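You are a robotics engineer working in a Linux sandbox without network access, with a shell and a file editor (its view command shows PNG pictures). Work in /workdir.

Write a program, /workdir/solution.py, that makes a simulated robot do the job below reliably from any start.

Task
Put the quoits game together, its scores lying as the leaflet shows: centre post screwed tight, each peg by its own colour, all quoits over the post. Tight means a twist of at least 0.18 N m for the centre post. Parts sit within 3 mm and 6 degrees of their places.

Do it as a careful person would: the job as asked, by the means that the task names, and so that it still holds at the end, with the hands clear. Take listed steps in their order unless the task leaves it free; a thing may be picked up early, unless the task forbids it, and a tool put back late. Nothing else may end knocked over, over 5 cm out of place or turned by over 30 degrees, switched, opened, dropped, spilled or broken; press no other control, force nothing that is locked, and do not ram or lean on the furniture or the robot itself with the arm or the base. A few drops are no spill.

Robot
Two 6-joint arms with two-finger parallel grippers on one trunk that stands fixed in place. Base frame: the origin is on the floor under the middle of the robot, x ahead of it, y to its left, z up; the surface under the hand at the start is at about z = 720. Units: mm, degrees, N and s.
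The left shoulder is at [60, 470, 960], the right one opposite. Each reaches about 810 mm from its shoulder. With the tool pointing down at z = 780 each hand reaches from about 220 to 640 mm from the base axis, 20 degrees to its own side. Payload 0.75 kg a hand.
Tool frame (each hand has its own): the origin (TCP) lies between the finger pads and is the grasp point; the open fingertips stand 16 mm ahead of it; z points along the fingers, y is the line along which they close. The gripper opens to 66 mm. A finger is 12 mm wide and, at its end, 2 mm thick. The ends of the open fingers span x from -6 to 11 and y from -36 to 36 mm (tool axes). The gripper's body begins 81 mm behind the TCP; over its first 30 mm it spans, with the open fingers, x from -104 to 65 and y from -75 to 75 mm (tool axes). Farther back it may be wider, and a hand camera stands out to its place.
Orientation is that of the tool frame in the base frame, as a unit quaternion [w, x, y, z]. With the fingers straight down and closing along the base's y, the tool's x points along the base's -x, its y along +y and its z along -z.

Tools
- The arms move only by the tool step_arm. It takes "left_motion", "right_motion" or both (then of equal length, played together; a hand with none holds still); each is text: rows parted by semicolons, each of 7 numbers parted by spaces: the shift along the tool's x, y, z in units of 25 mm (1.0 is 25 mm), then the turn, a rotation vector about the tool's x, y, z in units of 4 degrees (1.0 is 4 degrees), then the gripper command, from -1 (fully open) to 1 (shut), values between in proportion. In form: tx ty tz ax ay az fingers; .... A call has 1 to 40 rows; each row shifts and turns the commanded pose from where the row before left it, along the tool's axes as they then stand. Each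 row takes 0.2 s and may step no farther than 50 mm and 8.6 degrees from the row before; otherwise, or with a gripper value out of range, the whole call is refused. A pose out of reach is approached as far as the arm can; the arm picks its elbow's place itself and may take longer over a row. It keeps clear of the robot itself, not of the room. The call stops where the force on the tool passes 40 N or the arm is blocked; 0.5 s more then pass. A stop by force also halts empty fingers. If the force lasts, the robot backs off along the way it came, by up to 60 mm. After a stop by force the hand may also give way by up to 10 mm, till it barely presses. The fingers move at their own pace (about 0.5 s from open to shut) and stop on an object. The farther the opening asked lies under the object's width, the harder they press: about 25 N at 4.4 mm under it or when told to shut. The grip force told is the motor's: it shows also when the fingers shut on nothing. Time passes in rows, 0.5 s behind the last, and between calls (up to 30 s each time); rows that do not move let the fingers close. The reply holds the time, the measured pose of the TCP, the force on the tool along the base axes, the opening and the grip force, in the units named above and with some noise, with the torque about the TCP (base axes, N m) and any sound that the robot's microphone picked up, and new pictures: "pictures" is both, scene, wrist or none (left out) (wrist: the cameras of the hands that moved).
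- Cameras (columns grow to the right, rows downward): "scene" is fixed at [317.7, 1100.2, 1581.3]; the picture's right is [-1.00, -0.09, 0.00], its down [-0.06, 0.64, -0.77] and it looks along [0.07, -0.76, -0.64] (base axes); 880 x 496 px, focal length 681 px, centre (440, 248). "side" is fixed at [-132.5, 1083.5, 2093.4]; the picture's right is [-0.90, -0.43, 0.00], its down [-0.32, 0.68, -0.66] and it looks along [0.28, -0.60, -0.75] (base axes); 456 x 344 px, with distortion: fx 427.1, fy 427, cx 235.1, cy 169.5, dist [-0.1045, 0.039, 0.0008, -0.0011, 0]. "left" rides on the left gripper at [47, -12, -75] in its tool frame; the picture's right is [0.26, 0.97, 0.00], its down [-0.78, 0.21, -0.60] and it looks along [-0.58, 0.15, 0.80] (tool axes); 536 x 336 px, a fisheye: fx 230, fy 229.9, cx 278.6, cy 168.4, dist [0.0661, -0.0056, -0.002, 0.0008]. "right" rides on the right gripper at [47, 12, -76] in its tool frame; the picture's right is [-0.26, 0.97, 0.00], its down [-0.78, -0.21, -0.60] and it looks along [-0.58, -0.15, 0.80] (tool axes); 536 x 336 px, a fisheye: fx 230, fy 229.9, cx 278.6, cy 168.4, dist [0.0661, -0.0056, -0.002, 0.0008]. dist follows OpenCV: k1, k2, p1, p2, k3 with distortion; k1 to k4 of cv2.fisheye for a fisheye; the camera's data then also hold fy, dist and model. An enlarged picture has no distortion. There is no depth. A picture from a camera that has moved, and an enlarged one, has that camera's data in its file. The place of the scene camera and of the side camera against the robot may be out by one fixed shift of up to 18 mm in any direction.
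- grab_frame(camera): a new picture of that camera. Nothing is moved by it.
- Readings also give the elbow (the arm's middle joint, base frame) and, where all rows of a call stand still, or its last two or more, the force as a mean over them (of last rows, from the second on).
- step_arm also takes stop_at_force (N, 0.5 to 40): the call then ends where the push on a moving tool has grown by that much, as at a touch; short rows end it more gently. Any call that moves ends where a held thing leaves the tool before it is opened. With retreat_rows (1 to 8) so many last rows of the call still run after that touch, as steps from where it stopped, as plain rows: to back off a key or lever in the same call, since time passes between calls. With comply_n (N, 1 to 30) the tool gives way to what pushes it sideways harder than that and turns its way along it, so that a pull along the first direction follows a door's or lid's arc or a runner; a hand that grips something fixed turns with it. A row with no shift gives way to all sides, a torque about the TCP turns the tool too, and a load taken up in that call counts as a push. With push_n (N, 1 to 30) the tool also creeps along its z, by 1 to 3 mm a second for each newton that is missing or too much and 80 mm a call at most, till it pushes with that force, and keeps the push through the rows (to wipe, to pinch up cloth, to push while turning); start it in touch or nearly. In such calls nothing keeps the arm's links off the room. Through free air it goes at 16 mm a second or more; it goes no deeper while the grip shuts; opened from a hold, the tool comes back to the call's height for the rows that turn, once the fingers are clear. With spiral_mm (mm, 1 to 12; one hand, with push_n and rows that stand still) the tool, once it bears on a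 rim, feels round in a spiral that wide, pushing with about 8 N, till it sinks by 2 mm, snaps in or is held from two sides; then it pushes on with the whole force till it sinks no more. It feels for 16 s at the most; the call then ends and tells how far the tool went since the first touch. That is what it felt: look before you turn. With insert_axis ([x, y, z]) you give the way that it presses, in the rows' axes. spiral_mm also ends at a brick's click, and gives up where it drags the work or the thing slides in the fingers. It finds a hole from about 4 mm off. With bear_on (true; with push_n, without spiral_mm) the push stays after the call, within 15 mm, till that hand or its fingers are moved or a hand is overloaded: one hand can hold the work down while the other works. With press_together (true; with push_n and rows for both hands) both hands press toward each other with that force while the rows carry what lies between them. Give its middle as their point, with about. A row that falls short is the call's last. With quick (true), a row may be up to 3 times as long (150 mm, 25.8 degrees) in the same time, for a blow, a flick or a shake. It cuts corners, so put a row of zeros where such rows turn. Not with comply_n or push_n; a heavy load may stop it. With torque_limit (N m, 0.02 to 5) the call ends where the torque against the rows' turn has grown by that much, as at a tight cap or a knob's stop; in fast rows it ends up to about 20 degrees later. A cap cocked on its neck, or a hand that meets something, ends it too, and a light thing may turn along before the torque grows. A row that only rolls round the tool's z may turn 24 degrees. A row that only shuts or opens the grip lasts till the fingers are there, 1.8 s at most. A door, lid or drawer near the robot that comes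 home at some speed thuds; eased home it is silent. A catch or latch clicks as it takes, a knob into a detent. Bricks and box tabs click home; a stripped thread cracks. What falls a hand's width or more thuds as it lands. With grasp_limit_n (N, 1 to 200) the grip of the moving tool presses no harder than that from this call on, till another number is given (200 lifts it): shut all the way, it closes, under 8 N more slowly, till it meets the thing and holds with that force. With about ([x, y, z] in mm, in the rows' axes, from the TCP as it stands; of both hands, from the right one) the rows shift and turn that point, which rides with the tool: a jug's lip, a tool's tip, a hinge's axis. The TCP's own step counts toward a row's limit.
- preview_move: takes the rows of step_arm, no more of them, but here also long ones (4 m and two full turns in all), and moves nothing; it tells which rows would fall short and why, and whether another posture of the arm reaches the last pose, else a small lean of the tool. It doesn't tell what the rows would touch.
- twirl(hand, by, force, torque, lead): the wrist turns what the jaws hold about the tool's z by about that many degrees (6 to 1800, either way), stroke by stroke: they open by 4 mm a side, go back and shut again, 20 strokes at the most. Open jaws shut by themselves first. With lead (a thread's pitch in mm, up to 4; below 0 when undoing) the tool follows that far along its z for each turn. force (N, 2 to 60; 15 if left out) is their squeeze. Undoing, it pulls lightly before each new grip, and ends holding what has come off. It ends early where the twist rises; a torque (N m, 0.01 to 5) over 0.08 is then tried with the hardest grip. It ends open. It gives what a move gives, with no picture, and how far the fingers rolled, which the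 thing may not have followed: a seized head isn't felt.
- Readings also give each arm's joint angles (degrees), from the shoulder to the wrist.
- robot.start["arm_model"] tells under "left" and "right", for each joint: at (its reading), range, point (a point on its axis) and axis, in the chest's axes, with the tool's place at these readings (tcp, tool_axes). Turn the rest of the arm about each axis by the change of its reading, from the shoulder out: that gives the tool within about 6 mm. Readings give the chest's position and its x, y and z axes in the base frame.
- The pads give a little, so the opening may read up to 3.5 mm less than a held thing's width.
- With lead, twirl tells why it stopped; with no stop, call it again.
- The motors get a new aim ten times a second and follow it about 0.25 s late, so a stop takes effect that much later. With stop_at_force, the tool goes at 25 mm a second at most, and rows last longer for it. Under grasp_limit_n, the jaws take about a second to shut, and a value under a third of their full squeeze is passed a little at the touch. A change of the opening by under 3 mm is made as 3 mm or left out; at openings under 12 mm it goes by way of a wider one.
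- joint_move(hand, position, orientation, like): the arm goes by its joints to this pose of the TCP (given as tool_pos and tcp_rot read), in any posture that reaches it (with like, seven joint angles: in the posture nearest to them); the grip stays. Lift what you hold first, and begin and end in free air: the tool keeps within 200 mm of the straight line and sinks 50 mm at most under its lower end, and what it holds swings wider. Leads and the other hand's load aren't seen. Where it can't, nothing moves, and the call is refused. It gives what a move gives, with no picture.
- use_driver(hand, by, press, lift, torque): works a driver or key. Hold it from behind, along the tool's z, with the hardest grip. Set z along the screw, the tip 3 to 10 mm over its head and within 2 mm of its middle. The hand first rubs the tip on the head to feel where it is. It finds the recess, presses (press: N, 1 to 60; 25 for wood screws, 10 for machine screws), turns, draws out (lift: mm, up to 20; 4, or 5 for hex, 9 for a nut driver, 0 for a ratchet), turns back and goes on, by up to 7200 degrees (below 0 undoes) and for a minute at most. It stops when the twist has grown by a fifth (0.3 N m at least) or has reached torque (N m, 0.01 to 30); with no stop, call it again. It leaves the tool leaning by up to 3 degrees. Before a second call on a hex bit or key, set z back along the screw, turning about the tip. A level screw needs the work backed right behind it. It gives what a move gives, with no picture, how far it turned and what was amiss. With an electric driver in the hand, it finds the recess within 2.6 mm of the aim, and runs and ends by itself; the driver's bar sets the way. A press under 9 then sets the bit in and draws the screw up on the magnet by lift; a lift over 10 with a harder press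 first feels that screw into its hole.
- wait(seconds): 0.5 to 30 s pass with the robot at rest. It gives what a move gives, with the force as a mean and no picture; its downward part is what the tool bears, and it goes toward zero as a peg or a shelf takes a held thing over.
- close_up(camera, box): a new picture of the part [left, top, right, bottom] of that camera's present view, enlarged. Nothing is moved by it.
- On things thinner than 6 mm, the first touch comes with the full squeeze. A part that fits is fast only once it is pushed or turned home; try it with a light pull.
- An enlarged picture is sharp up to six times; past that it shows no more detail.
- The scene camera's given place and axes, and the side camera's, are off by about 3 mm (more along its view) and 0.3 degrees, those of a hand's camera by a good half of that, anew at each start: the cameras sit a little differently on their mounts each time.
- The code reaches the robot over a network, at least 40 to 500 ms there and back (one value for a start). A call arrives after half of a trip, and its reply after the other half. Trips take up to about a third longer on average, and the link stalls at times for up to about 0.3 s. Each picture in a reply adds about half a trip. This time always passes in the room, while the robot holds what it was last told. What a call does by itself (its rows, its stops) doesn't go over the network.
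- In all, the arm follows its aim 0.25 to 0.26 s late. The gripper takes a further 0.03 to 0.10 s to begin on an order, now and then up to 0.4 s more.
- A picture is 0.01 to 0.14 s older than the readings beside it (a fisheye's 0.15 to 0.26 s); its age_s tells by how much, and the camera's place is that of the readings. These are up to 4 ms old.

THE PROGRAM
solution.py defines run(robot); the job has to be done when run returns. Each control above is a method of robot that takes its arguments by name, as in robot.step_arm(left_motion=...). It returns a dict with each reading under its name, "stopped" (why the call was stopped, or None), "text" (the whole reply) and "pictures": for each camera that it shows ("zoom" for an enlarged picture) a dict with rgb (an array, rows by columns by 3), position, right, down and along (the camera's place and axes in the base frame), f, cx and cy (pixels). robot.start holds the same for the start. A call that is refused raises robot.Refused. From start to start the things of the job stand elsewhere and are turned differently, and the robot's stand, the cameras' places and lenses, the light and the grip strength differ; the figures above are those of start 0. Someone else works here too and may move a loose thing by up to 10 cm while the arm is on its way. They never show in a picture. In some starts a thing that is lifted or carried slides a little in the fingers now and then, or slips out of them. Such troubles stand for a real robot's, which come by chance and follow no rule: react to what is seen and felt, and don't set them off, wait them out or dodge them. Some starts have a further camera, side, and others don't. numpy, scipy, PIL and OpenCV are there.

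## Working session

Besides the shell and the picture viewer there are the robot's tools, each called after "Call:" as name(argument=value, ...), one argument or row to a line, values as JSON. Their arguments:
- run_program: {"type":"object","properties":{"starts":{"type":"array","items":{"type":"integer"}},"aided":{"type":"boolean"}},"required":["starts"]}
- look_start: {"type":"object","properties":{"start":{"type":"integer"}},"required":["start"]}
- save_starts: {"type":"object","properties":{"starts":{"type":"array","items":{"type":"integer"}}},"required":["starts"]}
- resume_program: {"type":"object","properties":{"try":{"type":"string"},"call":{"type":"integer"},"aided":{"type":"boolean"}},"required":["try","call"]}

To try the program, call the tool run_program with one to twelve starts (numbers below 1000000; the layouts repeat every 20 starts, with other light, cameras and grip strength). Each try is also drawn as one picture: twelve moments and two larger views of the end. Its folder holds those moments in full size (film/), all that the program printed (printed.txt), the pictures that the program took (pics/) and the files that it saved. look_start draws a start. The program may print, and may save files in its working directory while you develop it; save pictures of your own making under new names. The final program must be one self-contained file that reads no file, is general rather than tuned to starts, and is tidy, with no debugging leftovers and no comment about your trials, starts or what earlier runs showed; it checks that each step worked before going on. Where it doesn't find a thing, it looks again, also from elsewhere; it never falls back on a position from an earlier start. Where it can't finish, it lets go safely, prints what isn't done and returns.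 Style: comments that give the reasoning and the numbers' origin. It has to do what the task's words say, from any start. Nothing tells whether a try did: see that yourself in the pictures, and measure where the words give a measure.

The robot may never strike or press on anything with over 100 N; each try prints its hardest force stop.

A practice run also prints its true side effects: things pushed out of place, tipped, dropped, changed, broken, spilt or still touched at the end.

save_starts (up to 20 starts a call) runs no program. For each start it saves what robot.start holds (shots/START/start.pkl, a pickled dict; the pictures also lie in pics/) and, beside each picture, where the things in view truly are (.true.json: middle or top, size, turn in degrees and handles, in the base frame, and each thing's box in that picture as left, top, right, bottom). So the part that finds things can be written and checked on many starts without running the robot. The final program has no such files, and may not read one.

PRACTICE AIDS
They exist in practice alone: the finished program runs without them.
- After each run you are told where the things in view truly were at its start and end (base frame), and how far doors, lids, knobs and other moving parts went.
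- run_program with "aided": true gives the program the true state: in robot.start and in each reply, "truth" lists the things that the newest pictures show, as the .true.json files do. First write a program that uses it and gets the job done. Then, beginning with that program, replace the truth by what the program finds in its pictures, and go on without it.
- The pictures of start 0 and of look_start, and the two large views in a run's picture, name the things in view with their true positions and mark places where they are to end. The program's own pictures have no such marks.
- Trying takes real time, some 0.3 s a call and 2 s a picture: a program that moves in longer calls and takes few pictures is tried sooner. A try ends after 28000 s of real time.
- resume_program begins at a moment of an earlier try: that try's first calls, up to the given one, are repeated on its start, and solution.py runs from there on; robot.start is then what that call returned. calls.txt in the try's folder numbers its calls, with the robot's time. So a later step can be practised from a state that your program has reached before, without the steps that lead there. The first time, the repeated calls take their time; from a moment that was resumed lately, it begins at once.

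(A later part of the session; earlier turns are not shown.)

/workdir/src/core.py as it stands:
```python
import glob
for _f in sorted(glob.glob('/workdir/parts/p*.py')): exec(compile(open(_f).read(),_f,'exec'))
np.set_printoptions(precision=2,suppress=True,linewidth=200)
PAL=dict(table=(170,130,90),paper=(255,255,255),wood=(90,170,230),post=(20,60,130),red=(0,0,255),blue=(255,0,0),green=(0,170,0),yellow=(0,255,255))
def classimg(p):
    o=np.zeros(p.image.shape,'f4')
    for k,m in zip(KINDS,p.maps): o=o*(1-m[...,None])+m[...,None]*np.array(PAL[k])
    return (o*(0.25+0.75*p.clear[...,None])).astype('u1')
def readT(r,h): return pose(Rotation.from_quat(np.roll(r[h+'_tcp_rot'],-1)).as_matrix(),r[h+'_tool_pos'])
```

View /workdir/runs/054_start134/film.png

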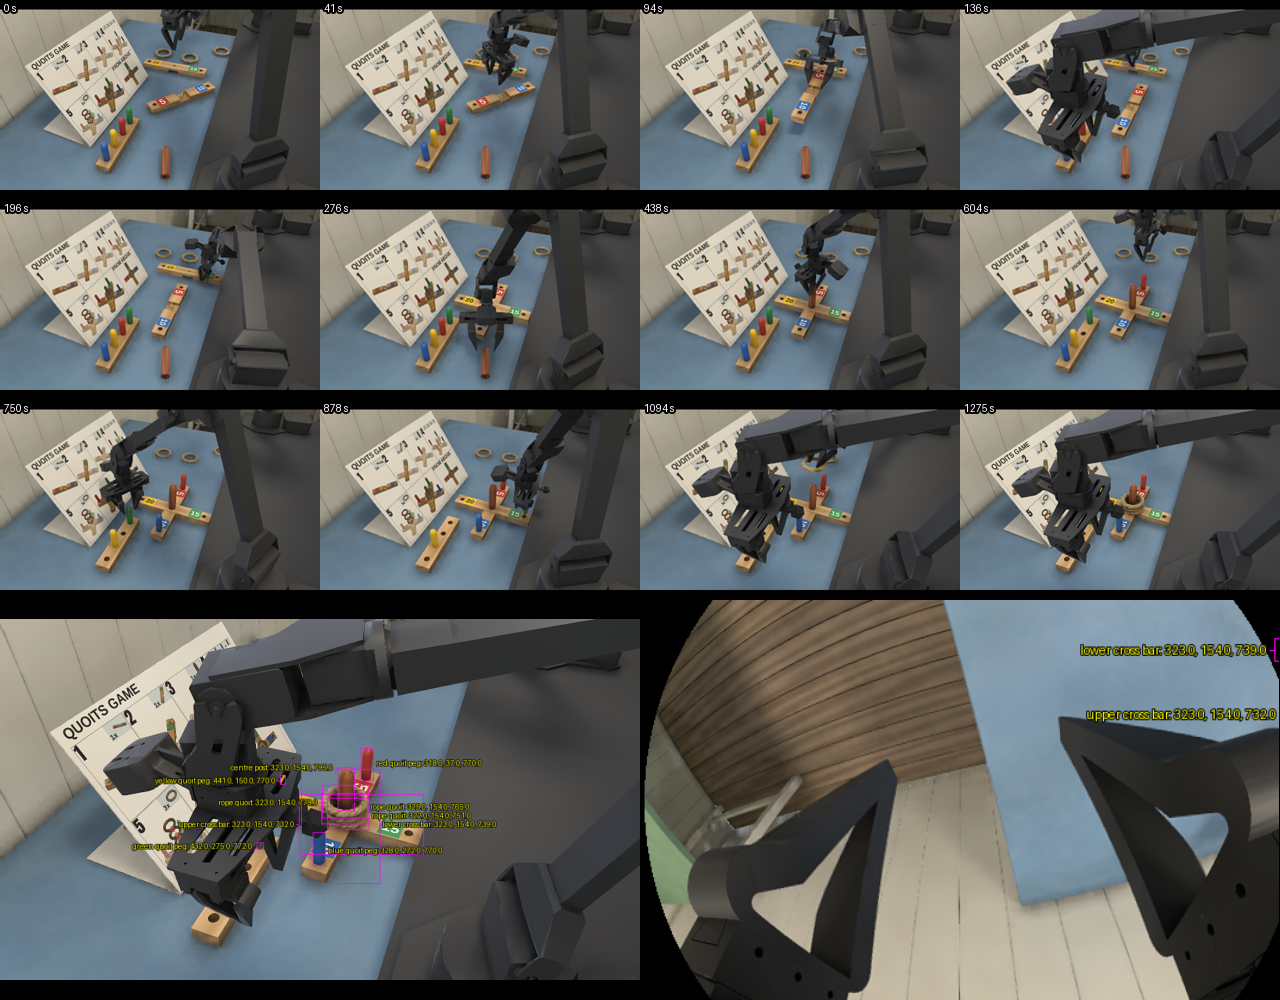

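View /workdir/runs/054_start136/film.png

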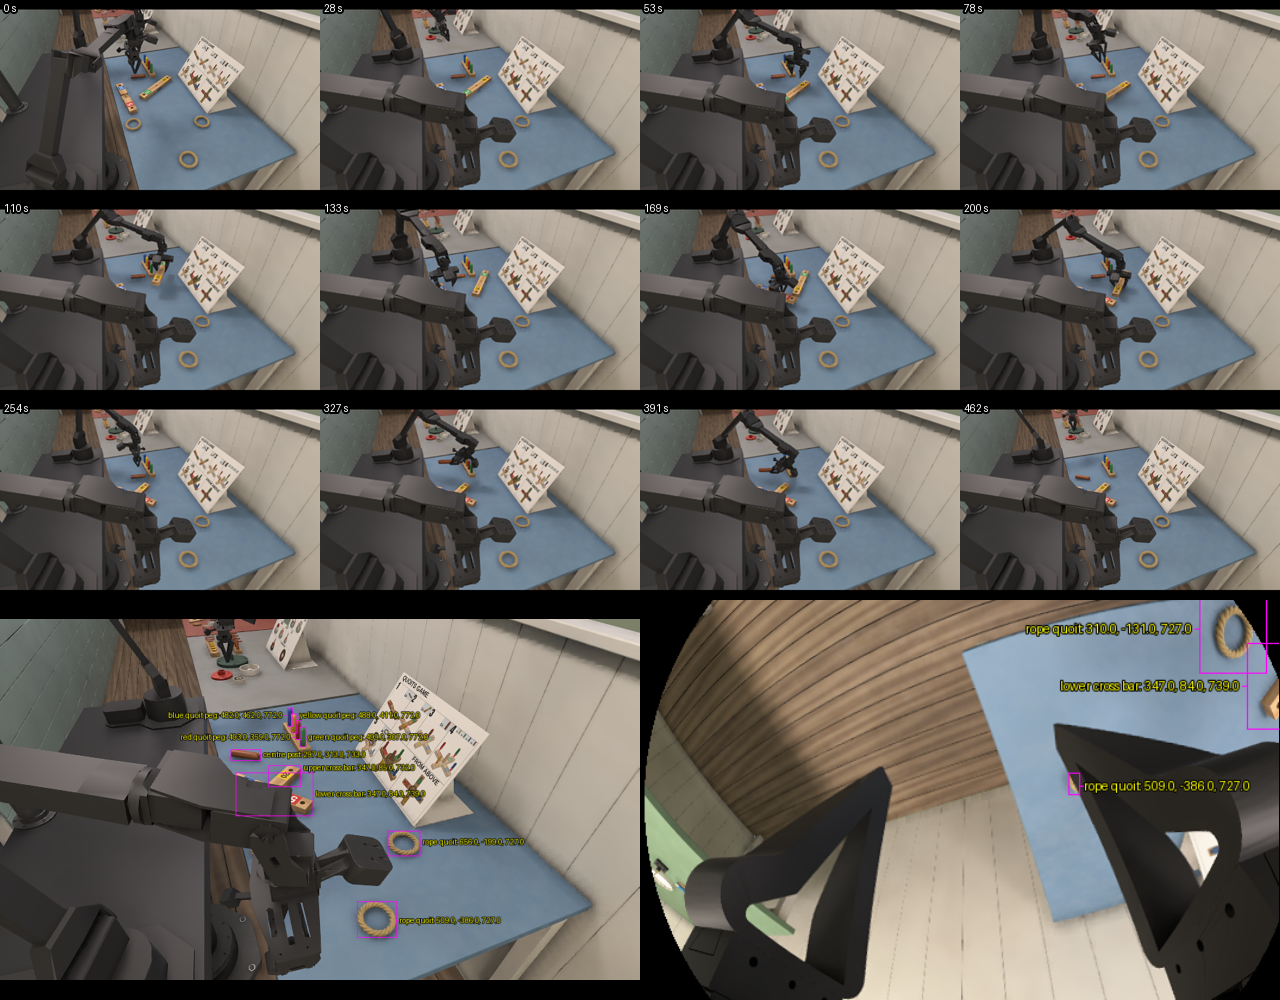

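```bash
cd /workdir; cut -c1-150 runs/054_start136/calls.txt | sed -n 150,235p; cat src/mont.py; cat src/dev.py | head -150
```

```text
150 297.2 s step_arm
151 297.4 s grab_frame
152 304.3 s step_arm
153 304.5 s grab_frame
154 308.4 s step_arm
155 308.5 s grab_frame
156 312.0 s step_arm
157 312.2 s grab_frame
158 314.4 s step_arm
159 314.6 s grab_frame
160 316.4 s step_arm
161 318.5 s step_arm
162 318.7 s grab_frame
163 320.2 s step_arm
164 327.1 s step_arm
165 327.3 s grab_frame
166 331.8 s step_arm
167 331.9 s grab_frame
168 334.4 s step_arm
169 334.6 s preview_move
170 335.0 s preview_move
171 335.3 s preview_move
172 335.6 s preview_move
173 335.9 s preview_move
174 336.2 s preview_move
175 336.4 s preview_move
176 339.0 s step_arm
177 339.2 s grab_frame
178 343.4 s step_arm
179 343.6 s grab_frame
180 347.9 s step_arm
181 348.1 s grab_frame
182 350.6 s step_arm
183 353.8 s step_arm
184 354.0 s grab_frame
185 358.2 s step_arm
186 358.4 s grab_frame
187 362.7 s step_arm
188 362.9 s grab_frame
189 365.4 s step_arm
190 368.6 s step_arm
191 368.8 s grab_frame
192 373.2 s step_arm
193 373.4 s grab_frame
194 377.7 s step_arm
195 381.0 s step_arm
196 381.2 s grab_frame
197 383.7 s step_arm
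198 386.9 s step_arm
199 387.1 s grab_frame
200 391.3 s step_arm
201 391.5 s grab_frame
202 395.8 s step_arm
203 395.9 s grab_frame
204 398.4 s step_arm
205 401.6 s step_arm
206 401.8 s grab_frame
207 406.1 s step_arm
208 406.2 s grab_frame
209 410.5 s step_arm
210 410.7 s grab_frame
211 413.2 s step_arm
212 416.4 s step_arm
213 416.6 s grab_frame
214 420.9 s step_arm
215 421.1 s grab_frame
216 425.3 s step_arm
217 425.5 s grab_frame
218 428.0 s step_arm
219 431.1 s step_arm
220 431.3 s grab_frame
221 435.8 s step_arm
222 435.9 s grab_frame
223 438.4 s step_arm
224 441.1 s step_arm
225 441.3 s grab_frame
226 445.7 s step_arm
227 445.9 s grab_frame
228 450.1 s step_arm
229 450.3 s grab_frame
230 452.7 s step_arm
231 454.8 s step_arm
232 457.3 s step_arm
233 461.4 s step_arm
import sys,glob,cv2,numpy as np
d=glob.glob('/workdir/runs/%03d_start%s'%(int(sys.argv[1]),sys.argv[2]))[0]; a,b=int(sys.argv[3]),int(sys.argv[4]); out=sys.argv[5]
fs=[f for f in sorted(glob.glob(d+'/pics/*.png')) if a<=int(f.split('/')[-1][:3])<=b][:12]
ims=[]
for f in fs:
    im=cv2.resize(cv2.imread(f),(430,270)); cv2.putText(im,f.split('/')[-1],(5,15),0,.5,(0,255,255),1); ims.append(im)
while len(ims)%3: ims.append(0*ims[0])
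cv2.imwrite(out,np.vstack([np.hstack(ims[i:i+3]) for i in range(0,len(ims),3)]))
# development hooks: overlays, logs
import sys; sys.path.insert(0,'/workdir/src')
import core, pickle, os, time
from core import *
def overlay(W,view,S=1.5):
    p=view.picture; im=cv2.resize(p.image[...,::-1].astype('u1'),None,fx=S,fy=S,interpolation=cv2.INTER_CUBIC)
    for t in W.things:
        if t.known:
            M=inv(view.camera.pose)@t.pose; pts=t.shape.edges(inv(M)[:3,3])[0]; px=p.project(apply(M,pts)); v=view.visibility(t,M)(pts,px)
            for u in px[v]: cv2.circle(im,tuple(((u+.5)*S).astype(int)),0,(0,0,255) if t.misses else (255,0,255),-1)
    return im
class Rec:
    """wraps the robot, records calls and replies"""
    def __init__(s,robot):
        s.r=robot; s.start=robot.start; s.Refused=robot.Refused; s.truth=robot.start.get('truth'); s.n=0; s.clock=0
        s.f=None if isinstance(robot,Replay) else open('log.pkl','wb'); s.put('start',{},robot.start)
    def put(s,name,k,r):
        if not s.f: return
        if isinstance(r,dict): r=dict(r,pictures={c:dict(p,rgb=cv2.imencode('.png',p['rgb'])[1].tobytes()) for c,p in (r.get('pictures') or {}).items()})
        pickle.dump((name,k,r),s.f); s.f.flush()
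    def __getattr__(s,name):
        def f(**k):
            s.n+=1
            try: r=getattr(s.r,name)(**k)
            except s.Refused as e: s.put(name,k,('refused',str(e))); raise
            s.put(name,k,r); s.truth=r.get('truth') or s.truth; s.clock=r.get('clock',0) or s.clock
            snd=[l for l in r.get('text','').split('\n') if 'sound' in l or 'heard' in l or 'microphone' in l]
            if snd: dbg('SOUND',s.n,*snd)
            return r
        return f
    def save(s): pass
def rawlog(f):
    L=[]
    with open(f,'rb') as h:
        while True:
            try: e=pickle.load(h)
            except Exception: return L
            if isinstance(e,list): return e
            L.append(e)
def loadlog(f):
    L=rawlog(f)
    for _,_,r in L:
        if isinstance(r,dict):
            for p in (r.get('pictures') or {}).values(): p['rgb']=cv2.imdecode(np.frombuffer(p['rgb'],'u1'),1)
    return L
class Replay:
    class Refused(Exception): pass
    class End(BaseException): pass
    def __init__(s,f): s.log=loadlog(f); s.start=s.log[0][2]; s.n=0
    def __getattr__(s,name):
        def f(**k):
            s.n+=1
            if s.n>=len(s.log) or s.log[s.n][0]!=name: print('replay ends at',s.n,name); raise Replay.End()
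            r=s.log[s.n][2]
            if isinstance(r,tuple): raise s.Refused(r[1])
            return r
        return f
LOG=None; SHOTS=True
def dbg(*a):
    global LOG
    if LOG is None: LOG=open('dbg.txt','w')
    if a[0]=='PEGS':
        P=[u for u in a[1].robot.truth or () if 'peg' in u['name'] and np.linalg.norm((u['centre']-a[1].pose[:3,3])[:2])<25]
        for u in P: dbg('      TRUE',u['name'],u['centre'],'yaw',u['yaw'],'tilt',u['tilt'])
        return
    if a[0]=='TRUTH': return tr(a[1].robot,*a[2:])
    if a[0]=='STEP':
        J=a[2]; save_ck(J); a=('STEP',a[1],'call',J.robot.n,'clock',J.robot.__dict__.get('clock'))
    print(*[round(float(x),2) if isinstance(x,(float,np.floating)) else x for x in a],file=LOG); LOG.flush()
core.dbg=dbg
_look=Arm.look; _track=World.track; _search=World.search; _fit=View.fit; _absorb=World.absorb
notes=[]; last={}
def fit(s,t,M,sp):
    f=_fit(s,t,M,sp); last['f']=f; last['gate']=''; return f
def absorb(s,t,c,f):
    r=_absorb(s,t,c,f); last['gate']='' if r else 'GATE'; return r
def nm(t): return t.name[:3] if t.name[0]!='q' else 'q'+t.name[-1]
def track(s,t,v):
    last['f']=None; r=_track(s,t,v); f=last['f']
    if f and f.in_view>=24: notes.append('%s:%d/%.2f%s%s'%(nm(t),f.in_view,f.quality,last['gate'],{True:'',False:'!',None:'?'}[r]))
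    return r
def search(s,t,v):
    r=_search(s,t,v)
    if r: notes.append('FOUND-%s%s'%(nm(t),apply(t.pose,t.shape.middle).round()))
    return r
def look(s,data=None):
    notes.clear(); v=_look(s,data); n=s.robot.n
    tag='%03d%s'%(n,s.hand[0]); dbg('  look',tag,*notes)
    if SHOTS: os.makedirs('ov',exist_ok=True); cv2.imwrite('ov/%s.jpg'%tag,overlay(s.world,v),[1,88])
    return v
Arm.look=look; World.track=track; World.search=search; View.fit=fit; World.absorb=absorb
_err=Arm.error
def error(s,g,p):
    o,t=_err(s,g,p); dbg('  err',o,t); return o,t
Arm.error=error
def compare(W,rob):
    for t in W.things:
        if t.known and rob.truth:
            c=apply(t.pose,t.shape.middle); key=t.name.split()[0]
            c2=[u for u in rob.truth if key in u['name'] and ('peg' in u['name'])==('peg' in t.name)]
            if c2:
                u=min(c2,key=lambda u:np.linalg.norm(c-u['centre'])); dbg('   cmp',t.name,c.round(1),'true',u['centre'],'yaw %.1f'%heading(t.pose[:,0]),u['yaw'],u['tilt'])
_play=Arm.play
JOINTS=False
def play(s,path,**k):
    a0,q0=s.aim,s.tool.q; r=_play(s,path,**k)
    if JOINTS: dbg('     n%d'%len(path),'back',path[min(1,len(path)-1)]-a0,'daim',path[-1]-a0,'dq',s.tool.q-q0,'lag',path[-1]-s.tool.q)
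    return r
Arm.play=play
class _P(pickle.Pickler):
    def persistent_id(s,o): return 'robot' if isinstance(o,Rec) else 'view' if isinstance(o,View) else None
def save_ck(J,f=None):
    with open(f or 'ck_%03d.pkl'%J.robot.n,'wb') as h: _P(h).dump(J)
def load_ck(f,rob):
    u=pickle.Unpickler(open(f,'rb')); u.persistent_load=lambda k:rob if k=='robot' else None; J=u.load()
    for t,n in zip(J.world.things,World().things):
        for k,v in n.__dict__.items(): t.__dict__.setdefault(k,v)
    return J
def tr(rob,*keys):
    for u in rob.truth or ():
        if any(k in u['name'] for k in keys): dbg('      TRUE',u['name'],u['centre'],'yaw',u['yaw'],'tilt',u['tilt'],u['foot_top_z'])
```

```bash
cd /workdir; python3 src/mont.py 54 136 151 186 v/m1.png; python3 src/mont.py 54 136 187 233 v/m2.png; cat parts/p4_world.py
```

```text
# ---------------------------------------------------------------------------------------------
# What is where. The joint readings are off by degrees and the parts fit within a millimetre, so
# one Kalman filter estimates the arms' errors, the cameras' mounts and all things' poses from the
# hand cameras' pictures. Hand and target are then known relative to each other.
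# ---------------------------------------------------------------------------------------------

TABLE_HEIGHT = 720.0
# Standard deviations (x, y, z, then turns about them) of a pose ...
ANYWHERE = (40, 40, 0.3, 0.2, 0.2, 20)        # ... that lies flat on the table
FALLEN = (40, 40, 10, 10, 10, 20)             # ... that fell, perhaps onto something
NUDGED = (3, 3, 0.3, 0.2, 0.2, 2)             # ... that was just set down or worked on
SEATED = (0.5, 0.5, 4, 2, 2, 1)               # ... that is in its seat, but perhaps not home
IN_HAND = (1.5, 0.4, 1.5, 1.0, 3.0, 1.0)      # ... in the fingers, which fix y and the turns about x and z
PICTURE_FLOOR = (0.15, 0.15, 0.2, 0.1, 0.1, 0.06)  # ... from the best picture, as shapes are inexact
GATE = 45.0  # chi-square, 6 degrees of freedom: beyond this a thing is taken to have moved
# Share of its edges that must fit to confirm a thing where it is expected, to find it elsewhere,
# and to leave no doubt. A wrong match (a peg on a label, a bar slid along itself) gets up to three quarters.
CONFIRMED, FOUND, CLEAN = 0.6, 0.82, 0.92


class Filter:
    def __init__(self):
        self.x, self.P = np.zeros(0), np.zeros((0, 0))

    def claim(self, sigmas):
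        """Adds unknowns and returns their slice."""
        slot = slice(len(self.x), len(self.x) + len(sigmas))
        self.x, self.P = np.pad(self.x, (0, len(sigmas))), np.pad(self.P, (0, len(sigmas)))
        self.P[slot, slot] = np.diag(np.square(sigmas))
        return slot

    def carry(self, slot, J):
        """The slot's new errors are J times all the old errors."""
        F = np.eye(len(self.x))
        F[slot] = J
        self.P = F @ self.P @ F.T

    def update(self, measure, noise):
        """Iterated update; measure() gives a residual and its Jacobian. False if it fails the gate."""
        before = self.x
        for _ in range(3):
            residual, A = measure()
            innovation = A @ (self.x - before) - residual
            weights = np.linalg.inv(A @ self.P @ A.T + noise)
            gain = self.P @ A.T @ weights
            self.x = before + gain @ innovation
        if innovation @ weights @ innovation > GATE:
            self.x = before
            return False
        keep = np.eye(len(before)) - gain @ A
        self.P = keep @ self.P @ keep.T + gain @ noise @ gain.T
        return True


class Frame:
    """A pose relative to a parent frame, with six unknowns of the filter for its error."""

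    name, misses = "table", 0

    def __init__(self, kalman, parent, local, sigmas):
        self.kalman, self.parent, self.nominal, self.slot = kalman, parent, local, kalman.claim(sigmas)

    @property
    def local(self):
        return self.nominal @ twist(self.kalman.x[self.slot])

    @property
    def pose(self):
        return self.parent.pose @ self.local if self.parent else self.local

    def jacobian(self):
        """The twist of this frame for each of the filter's unknowns."""
        J = adjoint(inv(self.local)) @ self.parent.jacobian() if self.parent else np.zeros((6, len(self.kalman.x)))
        J[:, self.slot] += np.eye(6)
        return J

    def seen_from(self, other):
        """This frame's pose in the other, and the Jacobian of that."""
        M = inv(other.pose) @ self.pose
        return M, self.jacobian() - adjoint(inv(M)) @ other.jacobian()


class Tool:
    """A hand's true tool frame: the read joint angles, plus fixed offsets, plus a part that
    changes with posture (sag, play in the gears) and is forgotten over about 40 degrees."""

    OFFSETS = np.array([2.0, 1.5, 1.5, 3.0, 3.0, 5.0])
    WANDER = np.array([0.12, 0.15, 0.15, 0.3, 0.25, 0.3])

    def __init__(self, kalman, kinematics, read):
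        self.kalman, self.kinematics, self.q = kalman, kinematics, kinematics.inverse(read)
        self.offsets, self.wander = kalman.claim(self.OFFSETS), kalman.claim(self.WANDER)

    @property
    def error(self):
        return self.kalman.x[self.offsets] + self.kalman.x[self.wander]

    @property
    def pose(self):
        return self.kinematics.forward(self.q + self.error)

    def jacobian(self):
        back, J = inv(self.pose), np.zeros((6, len(self.kalman.x)))
        columns = [untwist(back @ self.kinematics.forward(self.q + self.error + 0.01 * e)) / 0.01 for e in np.eye(6)]
        J[:, self.offsets] = J[:, self.wander] = np.transpose(columns)
        return J

    def moved(self, read):
        q = self.kinematics.inverse(read)
        kept = np.exp(-np.linalg.norm(q - self.q) / 40)
        self.q, kalman = q, self.kalman
        kalman.x[self.wander] *= kept
        kalman.carry(self.wander, kept * np.eye(len(kalman.x))[self.wander])
        kalman.P[self.wander, self.wander] += np.diag((1 - kept ** 2) * self.WANDER ** 2)

    def strained(self):
        """Pressing takes up the play in the gears, which the readings don't show."""
        self.kalman.P[self.wander, self.wander] += np.diag(4 * self.WANDER ** 2)


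class Thing(Frame):
    """stances are the poses in which it can rest on the table, at x = y = 0. sprawls are the tilts
    and heights at which a fall may leave it besides: on a bar, or leaning on an edge or in a hole."""

    def __init__(self, kalman, name, shape, stances, sprawls=()):
        super().__init__(kalman, None, np.eye(4), np.zeros(6))
        self.name, self.shape, self.stances = name, shape, stances
        self.sprawls = [pose(ry(tilt), height * UP) for tilt, height in sprawls]
        self.wooden = KINDS.index("wood") in shape.samples[:, 18]
        self.seen = None     # the last view that showed it
        self.misses = 0      # pictures in a row that should have shown it here and didn't
        self.fallen = False

    @property
    def known(self):
        return self.parent is not None

    @property
    def missing(self):
        return not self.known or self.misses > 0

    @property
    def whereabouts(self):
        return FALLEN if self.fallen else ANYWHERE

    def lineage(self):
        return [self] + (self.parent.lineage() if isinstance(self.parent, Thing) else [])

    def upright(self):
        return self.shape.round and self.pose[2, 2] > 0.7

    def slipped(self):
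        """Poses in the tool frame that it may have come to by sliding and swinging in the fingers."""
        pivot, local, slides = shift(*PAD), self.local, [(0, 0), (0, 6), (0, -6), (0, 12), (6, 0), (-6, 0)]
        if not self.shape.round:  # the fingers roll a bar square to them, even if they took it askew
            local = pivot @ pose(turn_onto(local[:3, 1], local[:3, 1] * (0, 1, 0))) @ inv(pivot) @ local
            local[1, 3] = 0
        elif not self.wooden:  # a pin stays in the fingers till its end has passed
            slides += [(0, z) for z in (20, 28, 36, 44)]
        return [pivot @ pose(ry(swing), (x, 0, z)) @ inv(pivot) @ local
                for swing in range(-24, 25, 6) for x, z in slides]

    def cocked(self):
        """Poses on the cross that a peg may have stuck in."""
        plumb = self.levelled(self.local)
        tilts = [np.eye(3)] + [rot(7 * rz(way)[:, 0]) for way in range(0, 360, 60)]
        return [pose(tilt @ plumb[:3, :3], (*plumb[:2, 3], BAR_HEIGHT - depth)) for tilt in tilts for depth in (15, 8)]

    def reversed(self, local):
        middle = shift(*self.shape.marks[0][1])
        return local @ middle @ pose(rx(180)) @ inv(middle)

    def resting(self):
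        """The stance nearest to how it lies now."""
        return max(self.stances, key=lambda stance: stance[2, :3] @ self.pose[2, :3])

    def levelled(self, T):
        """The pose T, turned so that it lies level or stands plumb."""
        axis = T[:3, 2]
        lying = self.shape.round and abs(axis[2]) < 0.7
        return pose(turn_onto(axis, axis * (1, 1, 0) if lying else UP) @ T[:3, :3], T[:3, 3])

    def spread(self, sigmas, local):
        """Covariance of a twist of the pose local, from deviations along its parent's axes."""
        held = isinstance(self.parent, Tool)  # then it turns about the TCP, else about itself
        A = adjoint(inv(local) if held else pose(local[:3, :3].T)) * sigmas
        A[5] *= not self.shape.round
        return A @ A.T + 1e-6 * np.eye(6)

    def put(self, parent, local, sigmas):
        self.parent, self.nominal, self.misses = parent, local, 0
        self.kalman.x[self.slot] = 0
        self.kalman.carry(self.slot, 0)
        self.loosen(sigmas)

    def loosen(self, sigmas):
        self.kalman.P[self.slot, self.slot] += self.spread(sigmas, self.local)


class View:
    """A picture, the frame of the camera that took it, and the things that may hide others."""

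    def __init__(self, picture, camera, things):
        self.picture, self.camera, self.things = picture, camera, things

    def visibility(self, thing, M):
        """A test for points of a thing that is at about M: in the open, and hidden by no other?"""
        T, eye = self.camera.pose @ M, self.camera.pose[:3, 3]
        others = []
        for other in self.things:
            if other.known and other is not thing and not other.misses:
                # What is mounted on the thing goes wherever the thing is tried.
                place = T @ inv(thing.pose) @ other.pose if thing in other.lineage() else other.pose
                others.append((inv(place), other))

        def visible(points, pixels):
            shown = sample(self.picture.clear, pixels) > 0.9
            ends = apply(T, points)
            for back, other in others:
                # An edge is not hidden by what it rests on, but wood doesn't show before wood.
                beyond, shape = 150 if thing.wooden and other.wooden else -5, other.shape
                start, stop = apply(back, eye), apply(back, ends + beyond * unit(ends - eye))
                near = np.linalg.norm(np.cross(unit(stop - start), shape.middle - start), axis=1) < shape.size + 2
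                rows = np.flatnonzero(shown & near)
                for planes in shape.solids if len(rows) else ():
                    shown[rows] &= ~blocked(start, stop[rows], planes, 1.2)
            return shown
        return visible

    def reach(self, thing, M, spread):
        """Pixels by which spread lets the thing's edges stray (3 sigma)."""
        stray = np.sqrt(np.trace(spread[:3, :3]) + np.trace(spread[3:, 3:]) * np.radians(thing.shape.size) ** 2)
        return 2 + 3 * stray * self.picture.focal[0] / np.linalg.norm(apply(M, thing.shape.middle))

    def fit(self, thing, M, spread):
        reaches = [r for r in (12, 7, 4) if r < 1.4 * self.reach(thing, M, spread)] + [2.5, 2]
        return self.picture.fit(thing.shape, M, spread, self.visibility(thing, M), reaches)


class World:
    def __init__(self):
        self.kalman = kalman = Filter()
        self.table = Frame(kalman, None, shift(z=TABLE_HEIGHT), (0, 0, 2, 0.05, 0.05, 0))
        flat, propped = [np.eye(4)], [(0, 12), (0, BAR_HEIGHT)]
        self.lower = Thing(kalman, "lower bar", bar_shape(True, ("red", "blue")), flat, propped)
        self.upper = Thing(kalman, "upper bar", bar_shape(False, ("yellow", "green")), flat, propped)
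        self.post = Thing(kalman, "centre post", post_shape(), [pose(ry(90), POST_RADIUS * UP)],
                          [(90, POST_RADIUS + BAR_HEIGHT), (70, POST_RADIUS), (110, 45)])
        self.pegs = [Thing(kalman, colour + " peg", peg_shape(colour), [shift(z=RACK_FLOOR)],
                           [(90, PEG_RADIUS + BAR_HEIGHT), (70, TENON_RADIUS), (110, 36), (32, 20)])
                     for colour in COLOURS]
        self.quoits = [Thing(kalman, "quoit %d" % n, ring_shape(), [shift(z=ROPE_RADIUS)],
                             [(0, ROPE_RADIUS + BAR_HEIGHT), (22, 20)]) for n in (1, 2, 3)]
        self.rack = Thing(kalman, "rack", rack_shape(), flat)
        self.leaflet = Thing(kalman, "leaflet", leaflet_shape(), flat)
        self.kit = [self.lower, self.upper, *self.pegs, self.post, *self.quoits]
        self.things = self.kit + [self.rack, self.leaflet]

    def absorb(self, frame, camera, fit):
        """Updates the filter with a fitted pose of the frame."""
        strength, axes = np.linalg.eigh(fit.H)
        root, axes = np.sqrt(strength[strength > 1e-4]), axes[:, strength > 1e-4]
        L = root[:, None] * axes.T

        def measure():
            M, J = frame.seen_from(camera)
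            return L @ untwist(inv(fit.pose) @ M) + axes.T @ fit.g / root, L @ J
        return self.kalman.update(measure, np.eye(len(L)) + (L * np.square(PICTURE_FLOOR)) @ L.T)

    def track(self, thing, view):
        """Refines a thing that is where it should be. True if so, False if it plainly isn't there,
        None if the picture doesn't show enough of that place."""
        M, J = thing.seen_from(view.camera)
        sight = apply(thing.pose, thing.shape.middle) - view.camera.pose[:3, 3]
        if np.linalg.norm(sight) > 150 and unit(sight)[2] > -0.45:  # far off and seen edge-on
            return None
        spread = J @ self.kalman.P @ J.T + np.diag(np.square(NUDGED)) / 25
        vague = thing.parent is self.table and (thing.misses or view.reach(thing, M, spread) > 14)
        fit = view.fit(thing, M, spread)
        if fit.in_view < 24:
            return None
        if fit.quality > CLEAN and self.absorb(thing, view.camera, fit):
            return True
        rivals, sigmas = ((thing.slipped(), IN_HAND) if isinstance(thing.parent, Tool) else
                          (thing.cocked(), SEATED) if thing in self.pegs and thing.parent is self.lower else ([], None))
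        fits = [(view.fit(thing, M @ inv(thing.local) @ rival, spread + thing.spread(sigmas, rival)), rival)
                for rival in rivals]
        needed = CLEAN if fit.quality > CLEAN else max(FOUND, fit.quality + 0.06)
        better = [(other, rival) for other, rival in fits
                  if other.in_view > 0.6 * fit.in_view and other.quality > needed]
        if better:
            best, rival = max(better, key=lambda pair: pair[0].quality)
            return self.relocate(thing, thing.parent, rival, 2 * np.array(sigmas), view, best)
        if fit.quality > (FOUND if vague else CONFIRMED) and self.absorb(thing, view.camera, fit):
            return True
        return False if fit.in_view > 45 or (fit.in_view > 30 and fit.quality < 0.45) else None

    def relocate(self, thing, parent, local, sigmas, view, fit):
        """Forgets where the thing was and takes it to be where it was fitted, if that can be."""
        before = thing.parent, thing.nominal, thing.misses, self.kalman.x.copy(), self.kalman.P.copy()
        thing.put(parent, local, sigmas)
        if self.absorb(thing, view.camera, fit):
            return True
        thing.parent, thing.nominal, thing.misses, self.kalman.x, self.kalman.P = before
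        return False

    def guesses(self, thing, view):
        """Resting poses, in the table's frame, that put the thing on patches of its colours."""
        picture, eye = view.picture, inv(self.table.pose) @ view.camera.pose
        grid = np.array(list(itertools.product((-6, 0, 6), (-6, 0, 6), (0,))))
        scored = []
        for (kind, mark), stance in itertools.product(thing.shape.marks, thing.stances + thing.sprawls * thing.fallen):
            upright = thing.shape.round and stance[2, 2] > 0.99
            moves = np.vstack([grid, 2 * grid, grid / 2]) if upright else grid
            for ray in picture.blobs(kind)[:12 if upright else 4] @ eye[:3, :3].T:
                if ray[2] > -0.4:  # flatter than 24 degrees: too far off for a fit
                    continue
                spot = eye[:3, 3] + ray * (apply(stance, mark)[2] - eye[2, 3]) / ray[2]
                around = spot + [rz(angle)[:, 0] * 65 for angle in range(0, 360, 15)]
                table, paper = (sample(picture.maps[KINDS.index(k)], picture.project(apply(inv(eye), around))).sum()
                                for k in ("table", "paper"))
                if paper > 2 * table:  # a drawing on the leaflet
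                    continue
                tries, gap = [], np.clip(np.linalg.norm(spot - eye[:3, 3]) / 65, 4, 6)  # 3.5 px
                for yaw in [0] if upright else range(0, 360, 12 if thing.shape.round else 4):
                    T = pose(rz(yaw)) @ stance
                    T[:3, 3] += spot - apply(T, mark)
                    scores = picture.agreement(thing.shape, inv(eye) @ T, moves @ eye[:3, :3], gap)
                    tries.append((scores.max(), shift(*moves[scores.argmax()]) @ T))
                scored.append(max(tries, key=lambda pair: pair[0]))
        return [T for score, T in sorted(scored, key=lambda pair: -pair[0]) if score > 0.3][:5]

    def search(self, thing, view):
        """Seeks a thing anywhere on the table in this picture, and moves it there if found."""
        table, J = self.table.seen_from(view.camera)
        # A quoit looks like the others, and the post much like the red peg.
        twins = [apply(t.pose, t.shape.middle) for t in self.kit if t is not thing and not t.missing
                 and t.shape.round and thing.shape.round and t.wooden == thing.wooden]
        found = []
        for local in self.guesses(thing, view):
            lying = thing.shape.round and local[2, 2] < 0.5  # then either end may be the dome
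            for option in [local] + [thing.reversed(local)] * bool(lying):
                A, sigmas = adjoint(inv(option)) @ J, np.minimum(thing.whereabouts, (4, 4, 6, 6, 6, 4))
                spread = A @ self.kalman.P @ A.T + thing.spread(sigmas, option)
                fit = view.fit(thing, table @ option, spread)
                T = view.camera.pose @ fit.pose
                if (fit.in_view > 30 and fit.quality > FOUND and self.within_reach(T)
                        and all(np.linalg.norm(apply(T, thing.shape.middle) - twin) > RING_RADIUS for twin in twins)):
                    as_before = lying and thing.known and T[:3, 2] @ thing.pose[:3, 2] > 0.9
                    found.append(((fit.quality + 0.2 * as_before) * min(fit.in_view, 80), fit, option))
        if not found:
            return False
        _, fit, local = max(found, key=lambda entry: entry[0])
        if thing.known and not thing.shape.round and self.absorb(thing, view.camera, fit):
            return True  # it was the camera's place that was off
        return self.relocate(thing, self.table, local, thing.whereabouts, view, fit)

    def tell_ends(self, pin, view):
        """Turns a lying pin end for end if it fits better so. Only a close view from above tells:
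        seen aslant, the flat end looks as round as the dome."""
        M, J = pin.seen_from(view.camera)
        other = pin.reversed(pin.local)
        flip = inv(pin.local) @ other
        spread, A = J @ self.kalman.P @ J.T + pin.spread(NUDGED, pin.local), adjoint(inv(flip))
        same, turned_round = view.fit(pin, M, spread), view.fit(pin, M @ flip, A @ spread @ A.T)
        dbg("ENDS", same.in_view, same.quality, turned_round.in_view, turned_round.quality)
        if turned_round.quality > max(same.quality, FOUND):
            self.relocate(pin, self.table, other, pin.whereabouts, view, turned_round)

    def lose(self, thing):
        """The thing has left the fingers or its seat. It is first sought below where it was."""
        if thing in self.pegs and len(thing.stances) == 1:
            thing.stances.append(pose(ry(90), PEG_RADIUS * UP))
        below = shift(*(inv(self.table.pose) @ thing.pose)[:2, 3]) @ pose(rz(heading(thing.pose[:, 0])))
        thing.put(self.table, below @ thing.stances[0], NUDGED)
        thing.misses, thing.fallen = 1, True

    @staticmethod
    def within_reach(T):
        """Rules out like things on other tables: no arm gets farther out than this."""
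        return 120 < T[0, 3] < 900 and abs(T[1, 3]) < 720

    def take_in(self, view):
        """Learns what a picture tells. Large things come first, as they best steady the camera."""
        for thing in self.kit + [self.rack]:
            there = self.track(thing, view) if thing.known else None
            lost = not thing.known or (thing.parent is self.table and (there is False or thing.misses))
            if not there and lost and thing is not self.rack and self.search(thing, view):
                there = True
            if there:
                thing.seen, thing.misses = view, 0
            elif there is False:
                thing.misses += 1
        if self.upper.parent is self.lower and self.lower.seen is not view:  # either bar vouches for the cross
            self.lower.misses = 0 if self.upper.seen is view else max(self.lower.misses, self.upper.misses)
        for one, other in itertools.combinations(self.quoits, 2):
            if one.parent is other.parent is self.table and distance(one.pose, other.pose) < RING_RADIUS:
                other.parent = None  # the same quoit, found twice

    def fit_rack(self):
        """The rack lies centred under its row of pegs."""
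        feet = np.array([peg.local[:3, 3] for peg in self.pegs]) * (1, 1, 0)
        row = np.linalg.svd(feet - feet.mean(0))[2][0]
        self.rack.put(self.table, pose(rz(heading(row)), feet.mean(0)), NUDGED)

    def fit_leaflet(self, views):
        """Finds the leaflet, which faces the robot from behind the kit: first on a coarse grid,
        then on finer ones. views holds pairs of a picture and its camera's pose."""
        best, spans = np.array([640.0, 100.0, 0.0]), np.array([240.0, 420.0, 24.0])
        for step in (12.0, 4.0, 1.5):
            xs, ys, yaws = (np.arange(-span, span + 1e-6, size) + middle for middle, span, size
                            in zip(best, spans, (step, step, step / 3)))
            spots, middle = np.array(list(itertools.product(xs, ys, [0]))), np.array([*best[:2], 0])
            places, moves = [self.table.pose @ pose(rz(yaw), middle) for yaw in yaws], spots - middle
            scores = np.array([sum(picture.agreement(self.leaflet.shape, inv(eye) @ T, moves @ eye[:3, :3], step + 2)
                                   for picture, eye in views) for T in places])
            turn, spot = np.unravel_index(scores.argmax(), scores.shape)
            best, spans = np.array([*spots[spot, :2], yaws[turn]]), 1.5 * np.array([step, step, step / 3])
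        self.leaflet.put(self.table, pose(rz(best[2]), (*best[:2], 0)), NUDGED)
        dbg("leaflet score", scores.max() / len(views))

    def touching(self, thing, T):
        """The things that it lies on or against when it is at T."""
        points = apply(T, thing.shape.cloud)
        return [other for other in self.things
                if other is not thing and self.clearance(points, [t for t in self.things if t is not other]) < 4]

    def clearance(self, points, ignore=()):
        """Least distance of the points from the known things, counted up to 60 mm."""
        least = 60.0
        for thing in self.things:
            if thing.known and thing not in ignore:
                near = apply(inv(thing.pose), points)
                near = near[np.linalg.norm(near - thing.shape.middle, axis=1) < thing.shape.size + least]
                for planes in thing.shape.solids if len(near) else ():
                    least = min(least, (near @ planes[:, :3].T + planes[:, 3]).max(1).min())
        return least
```

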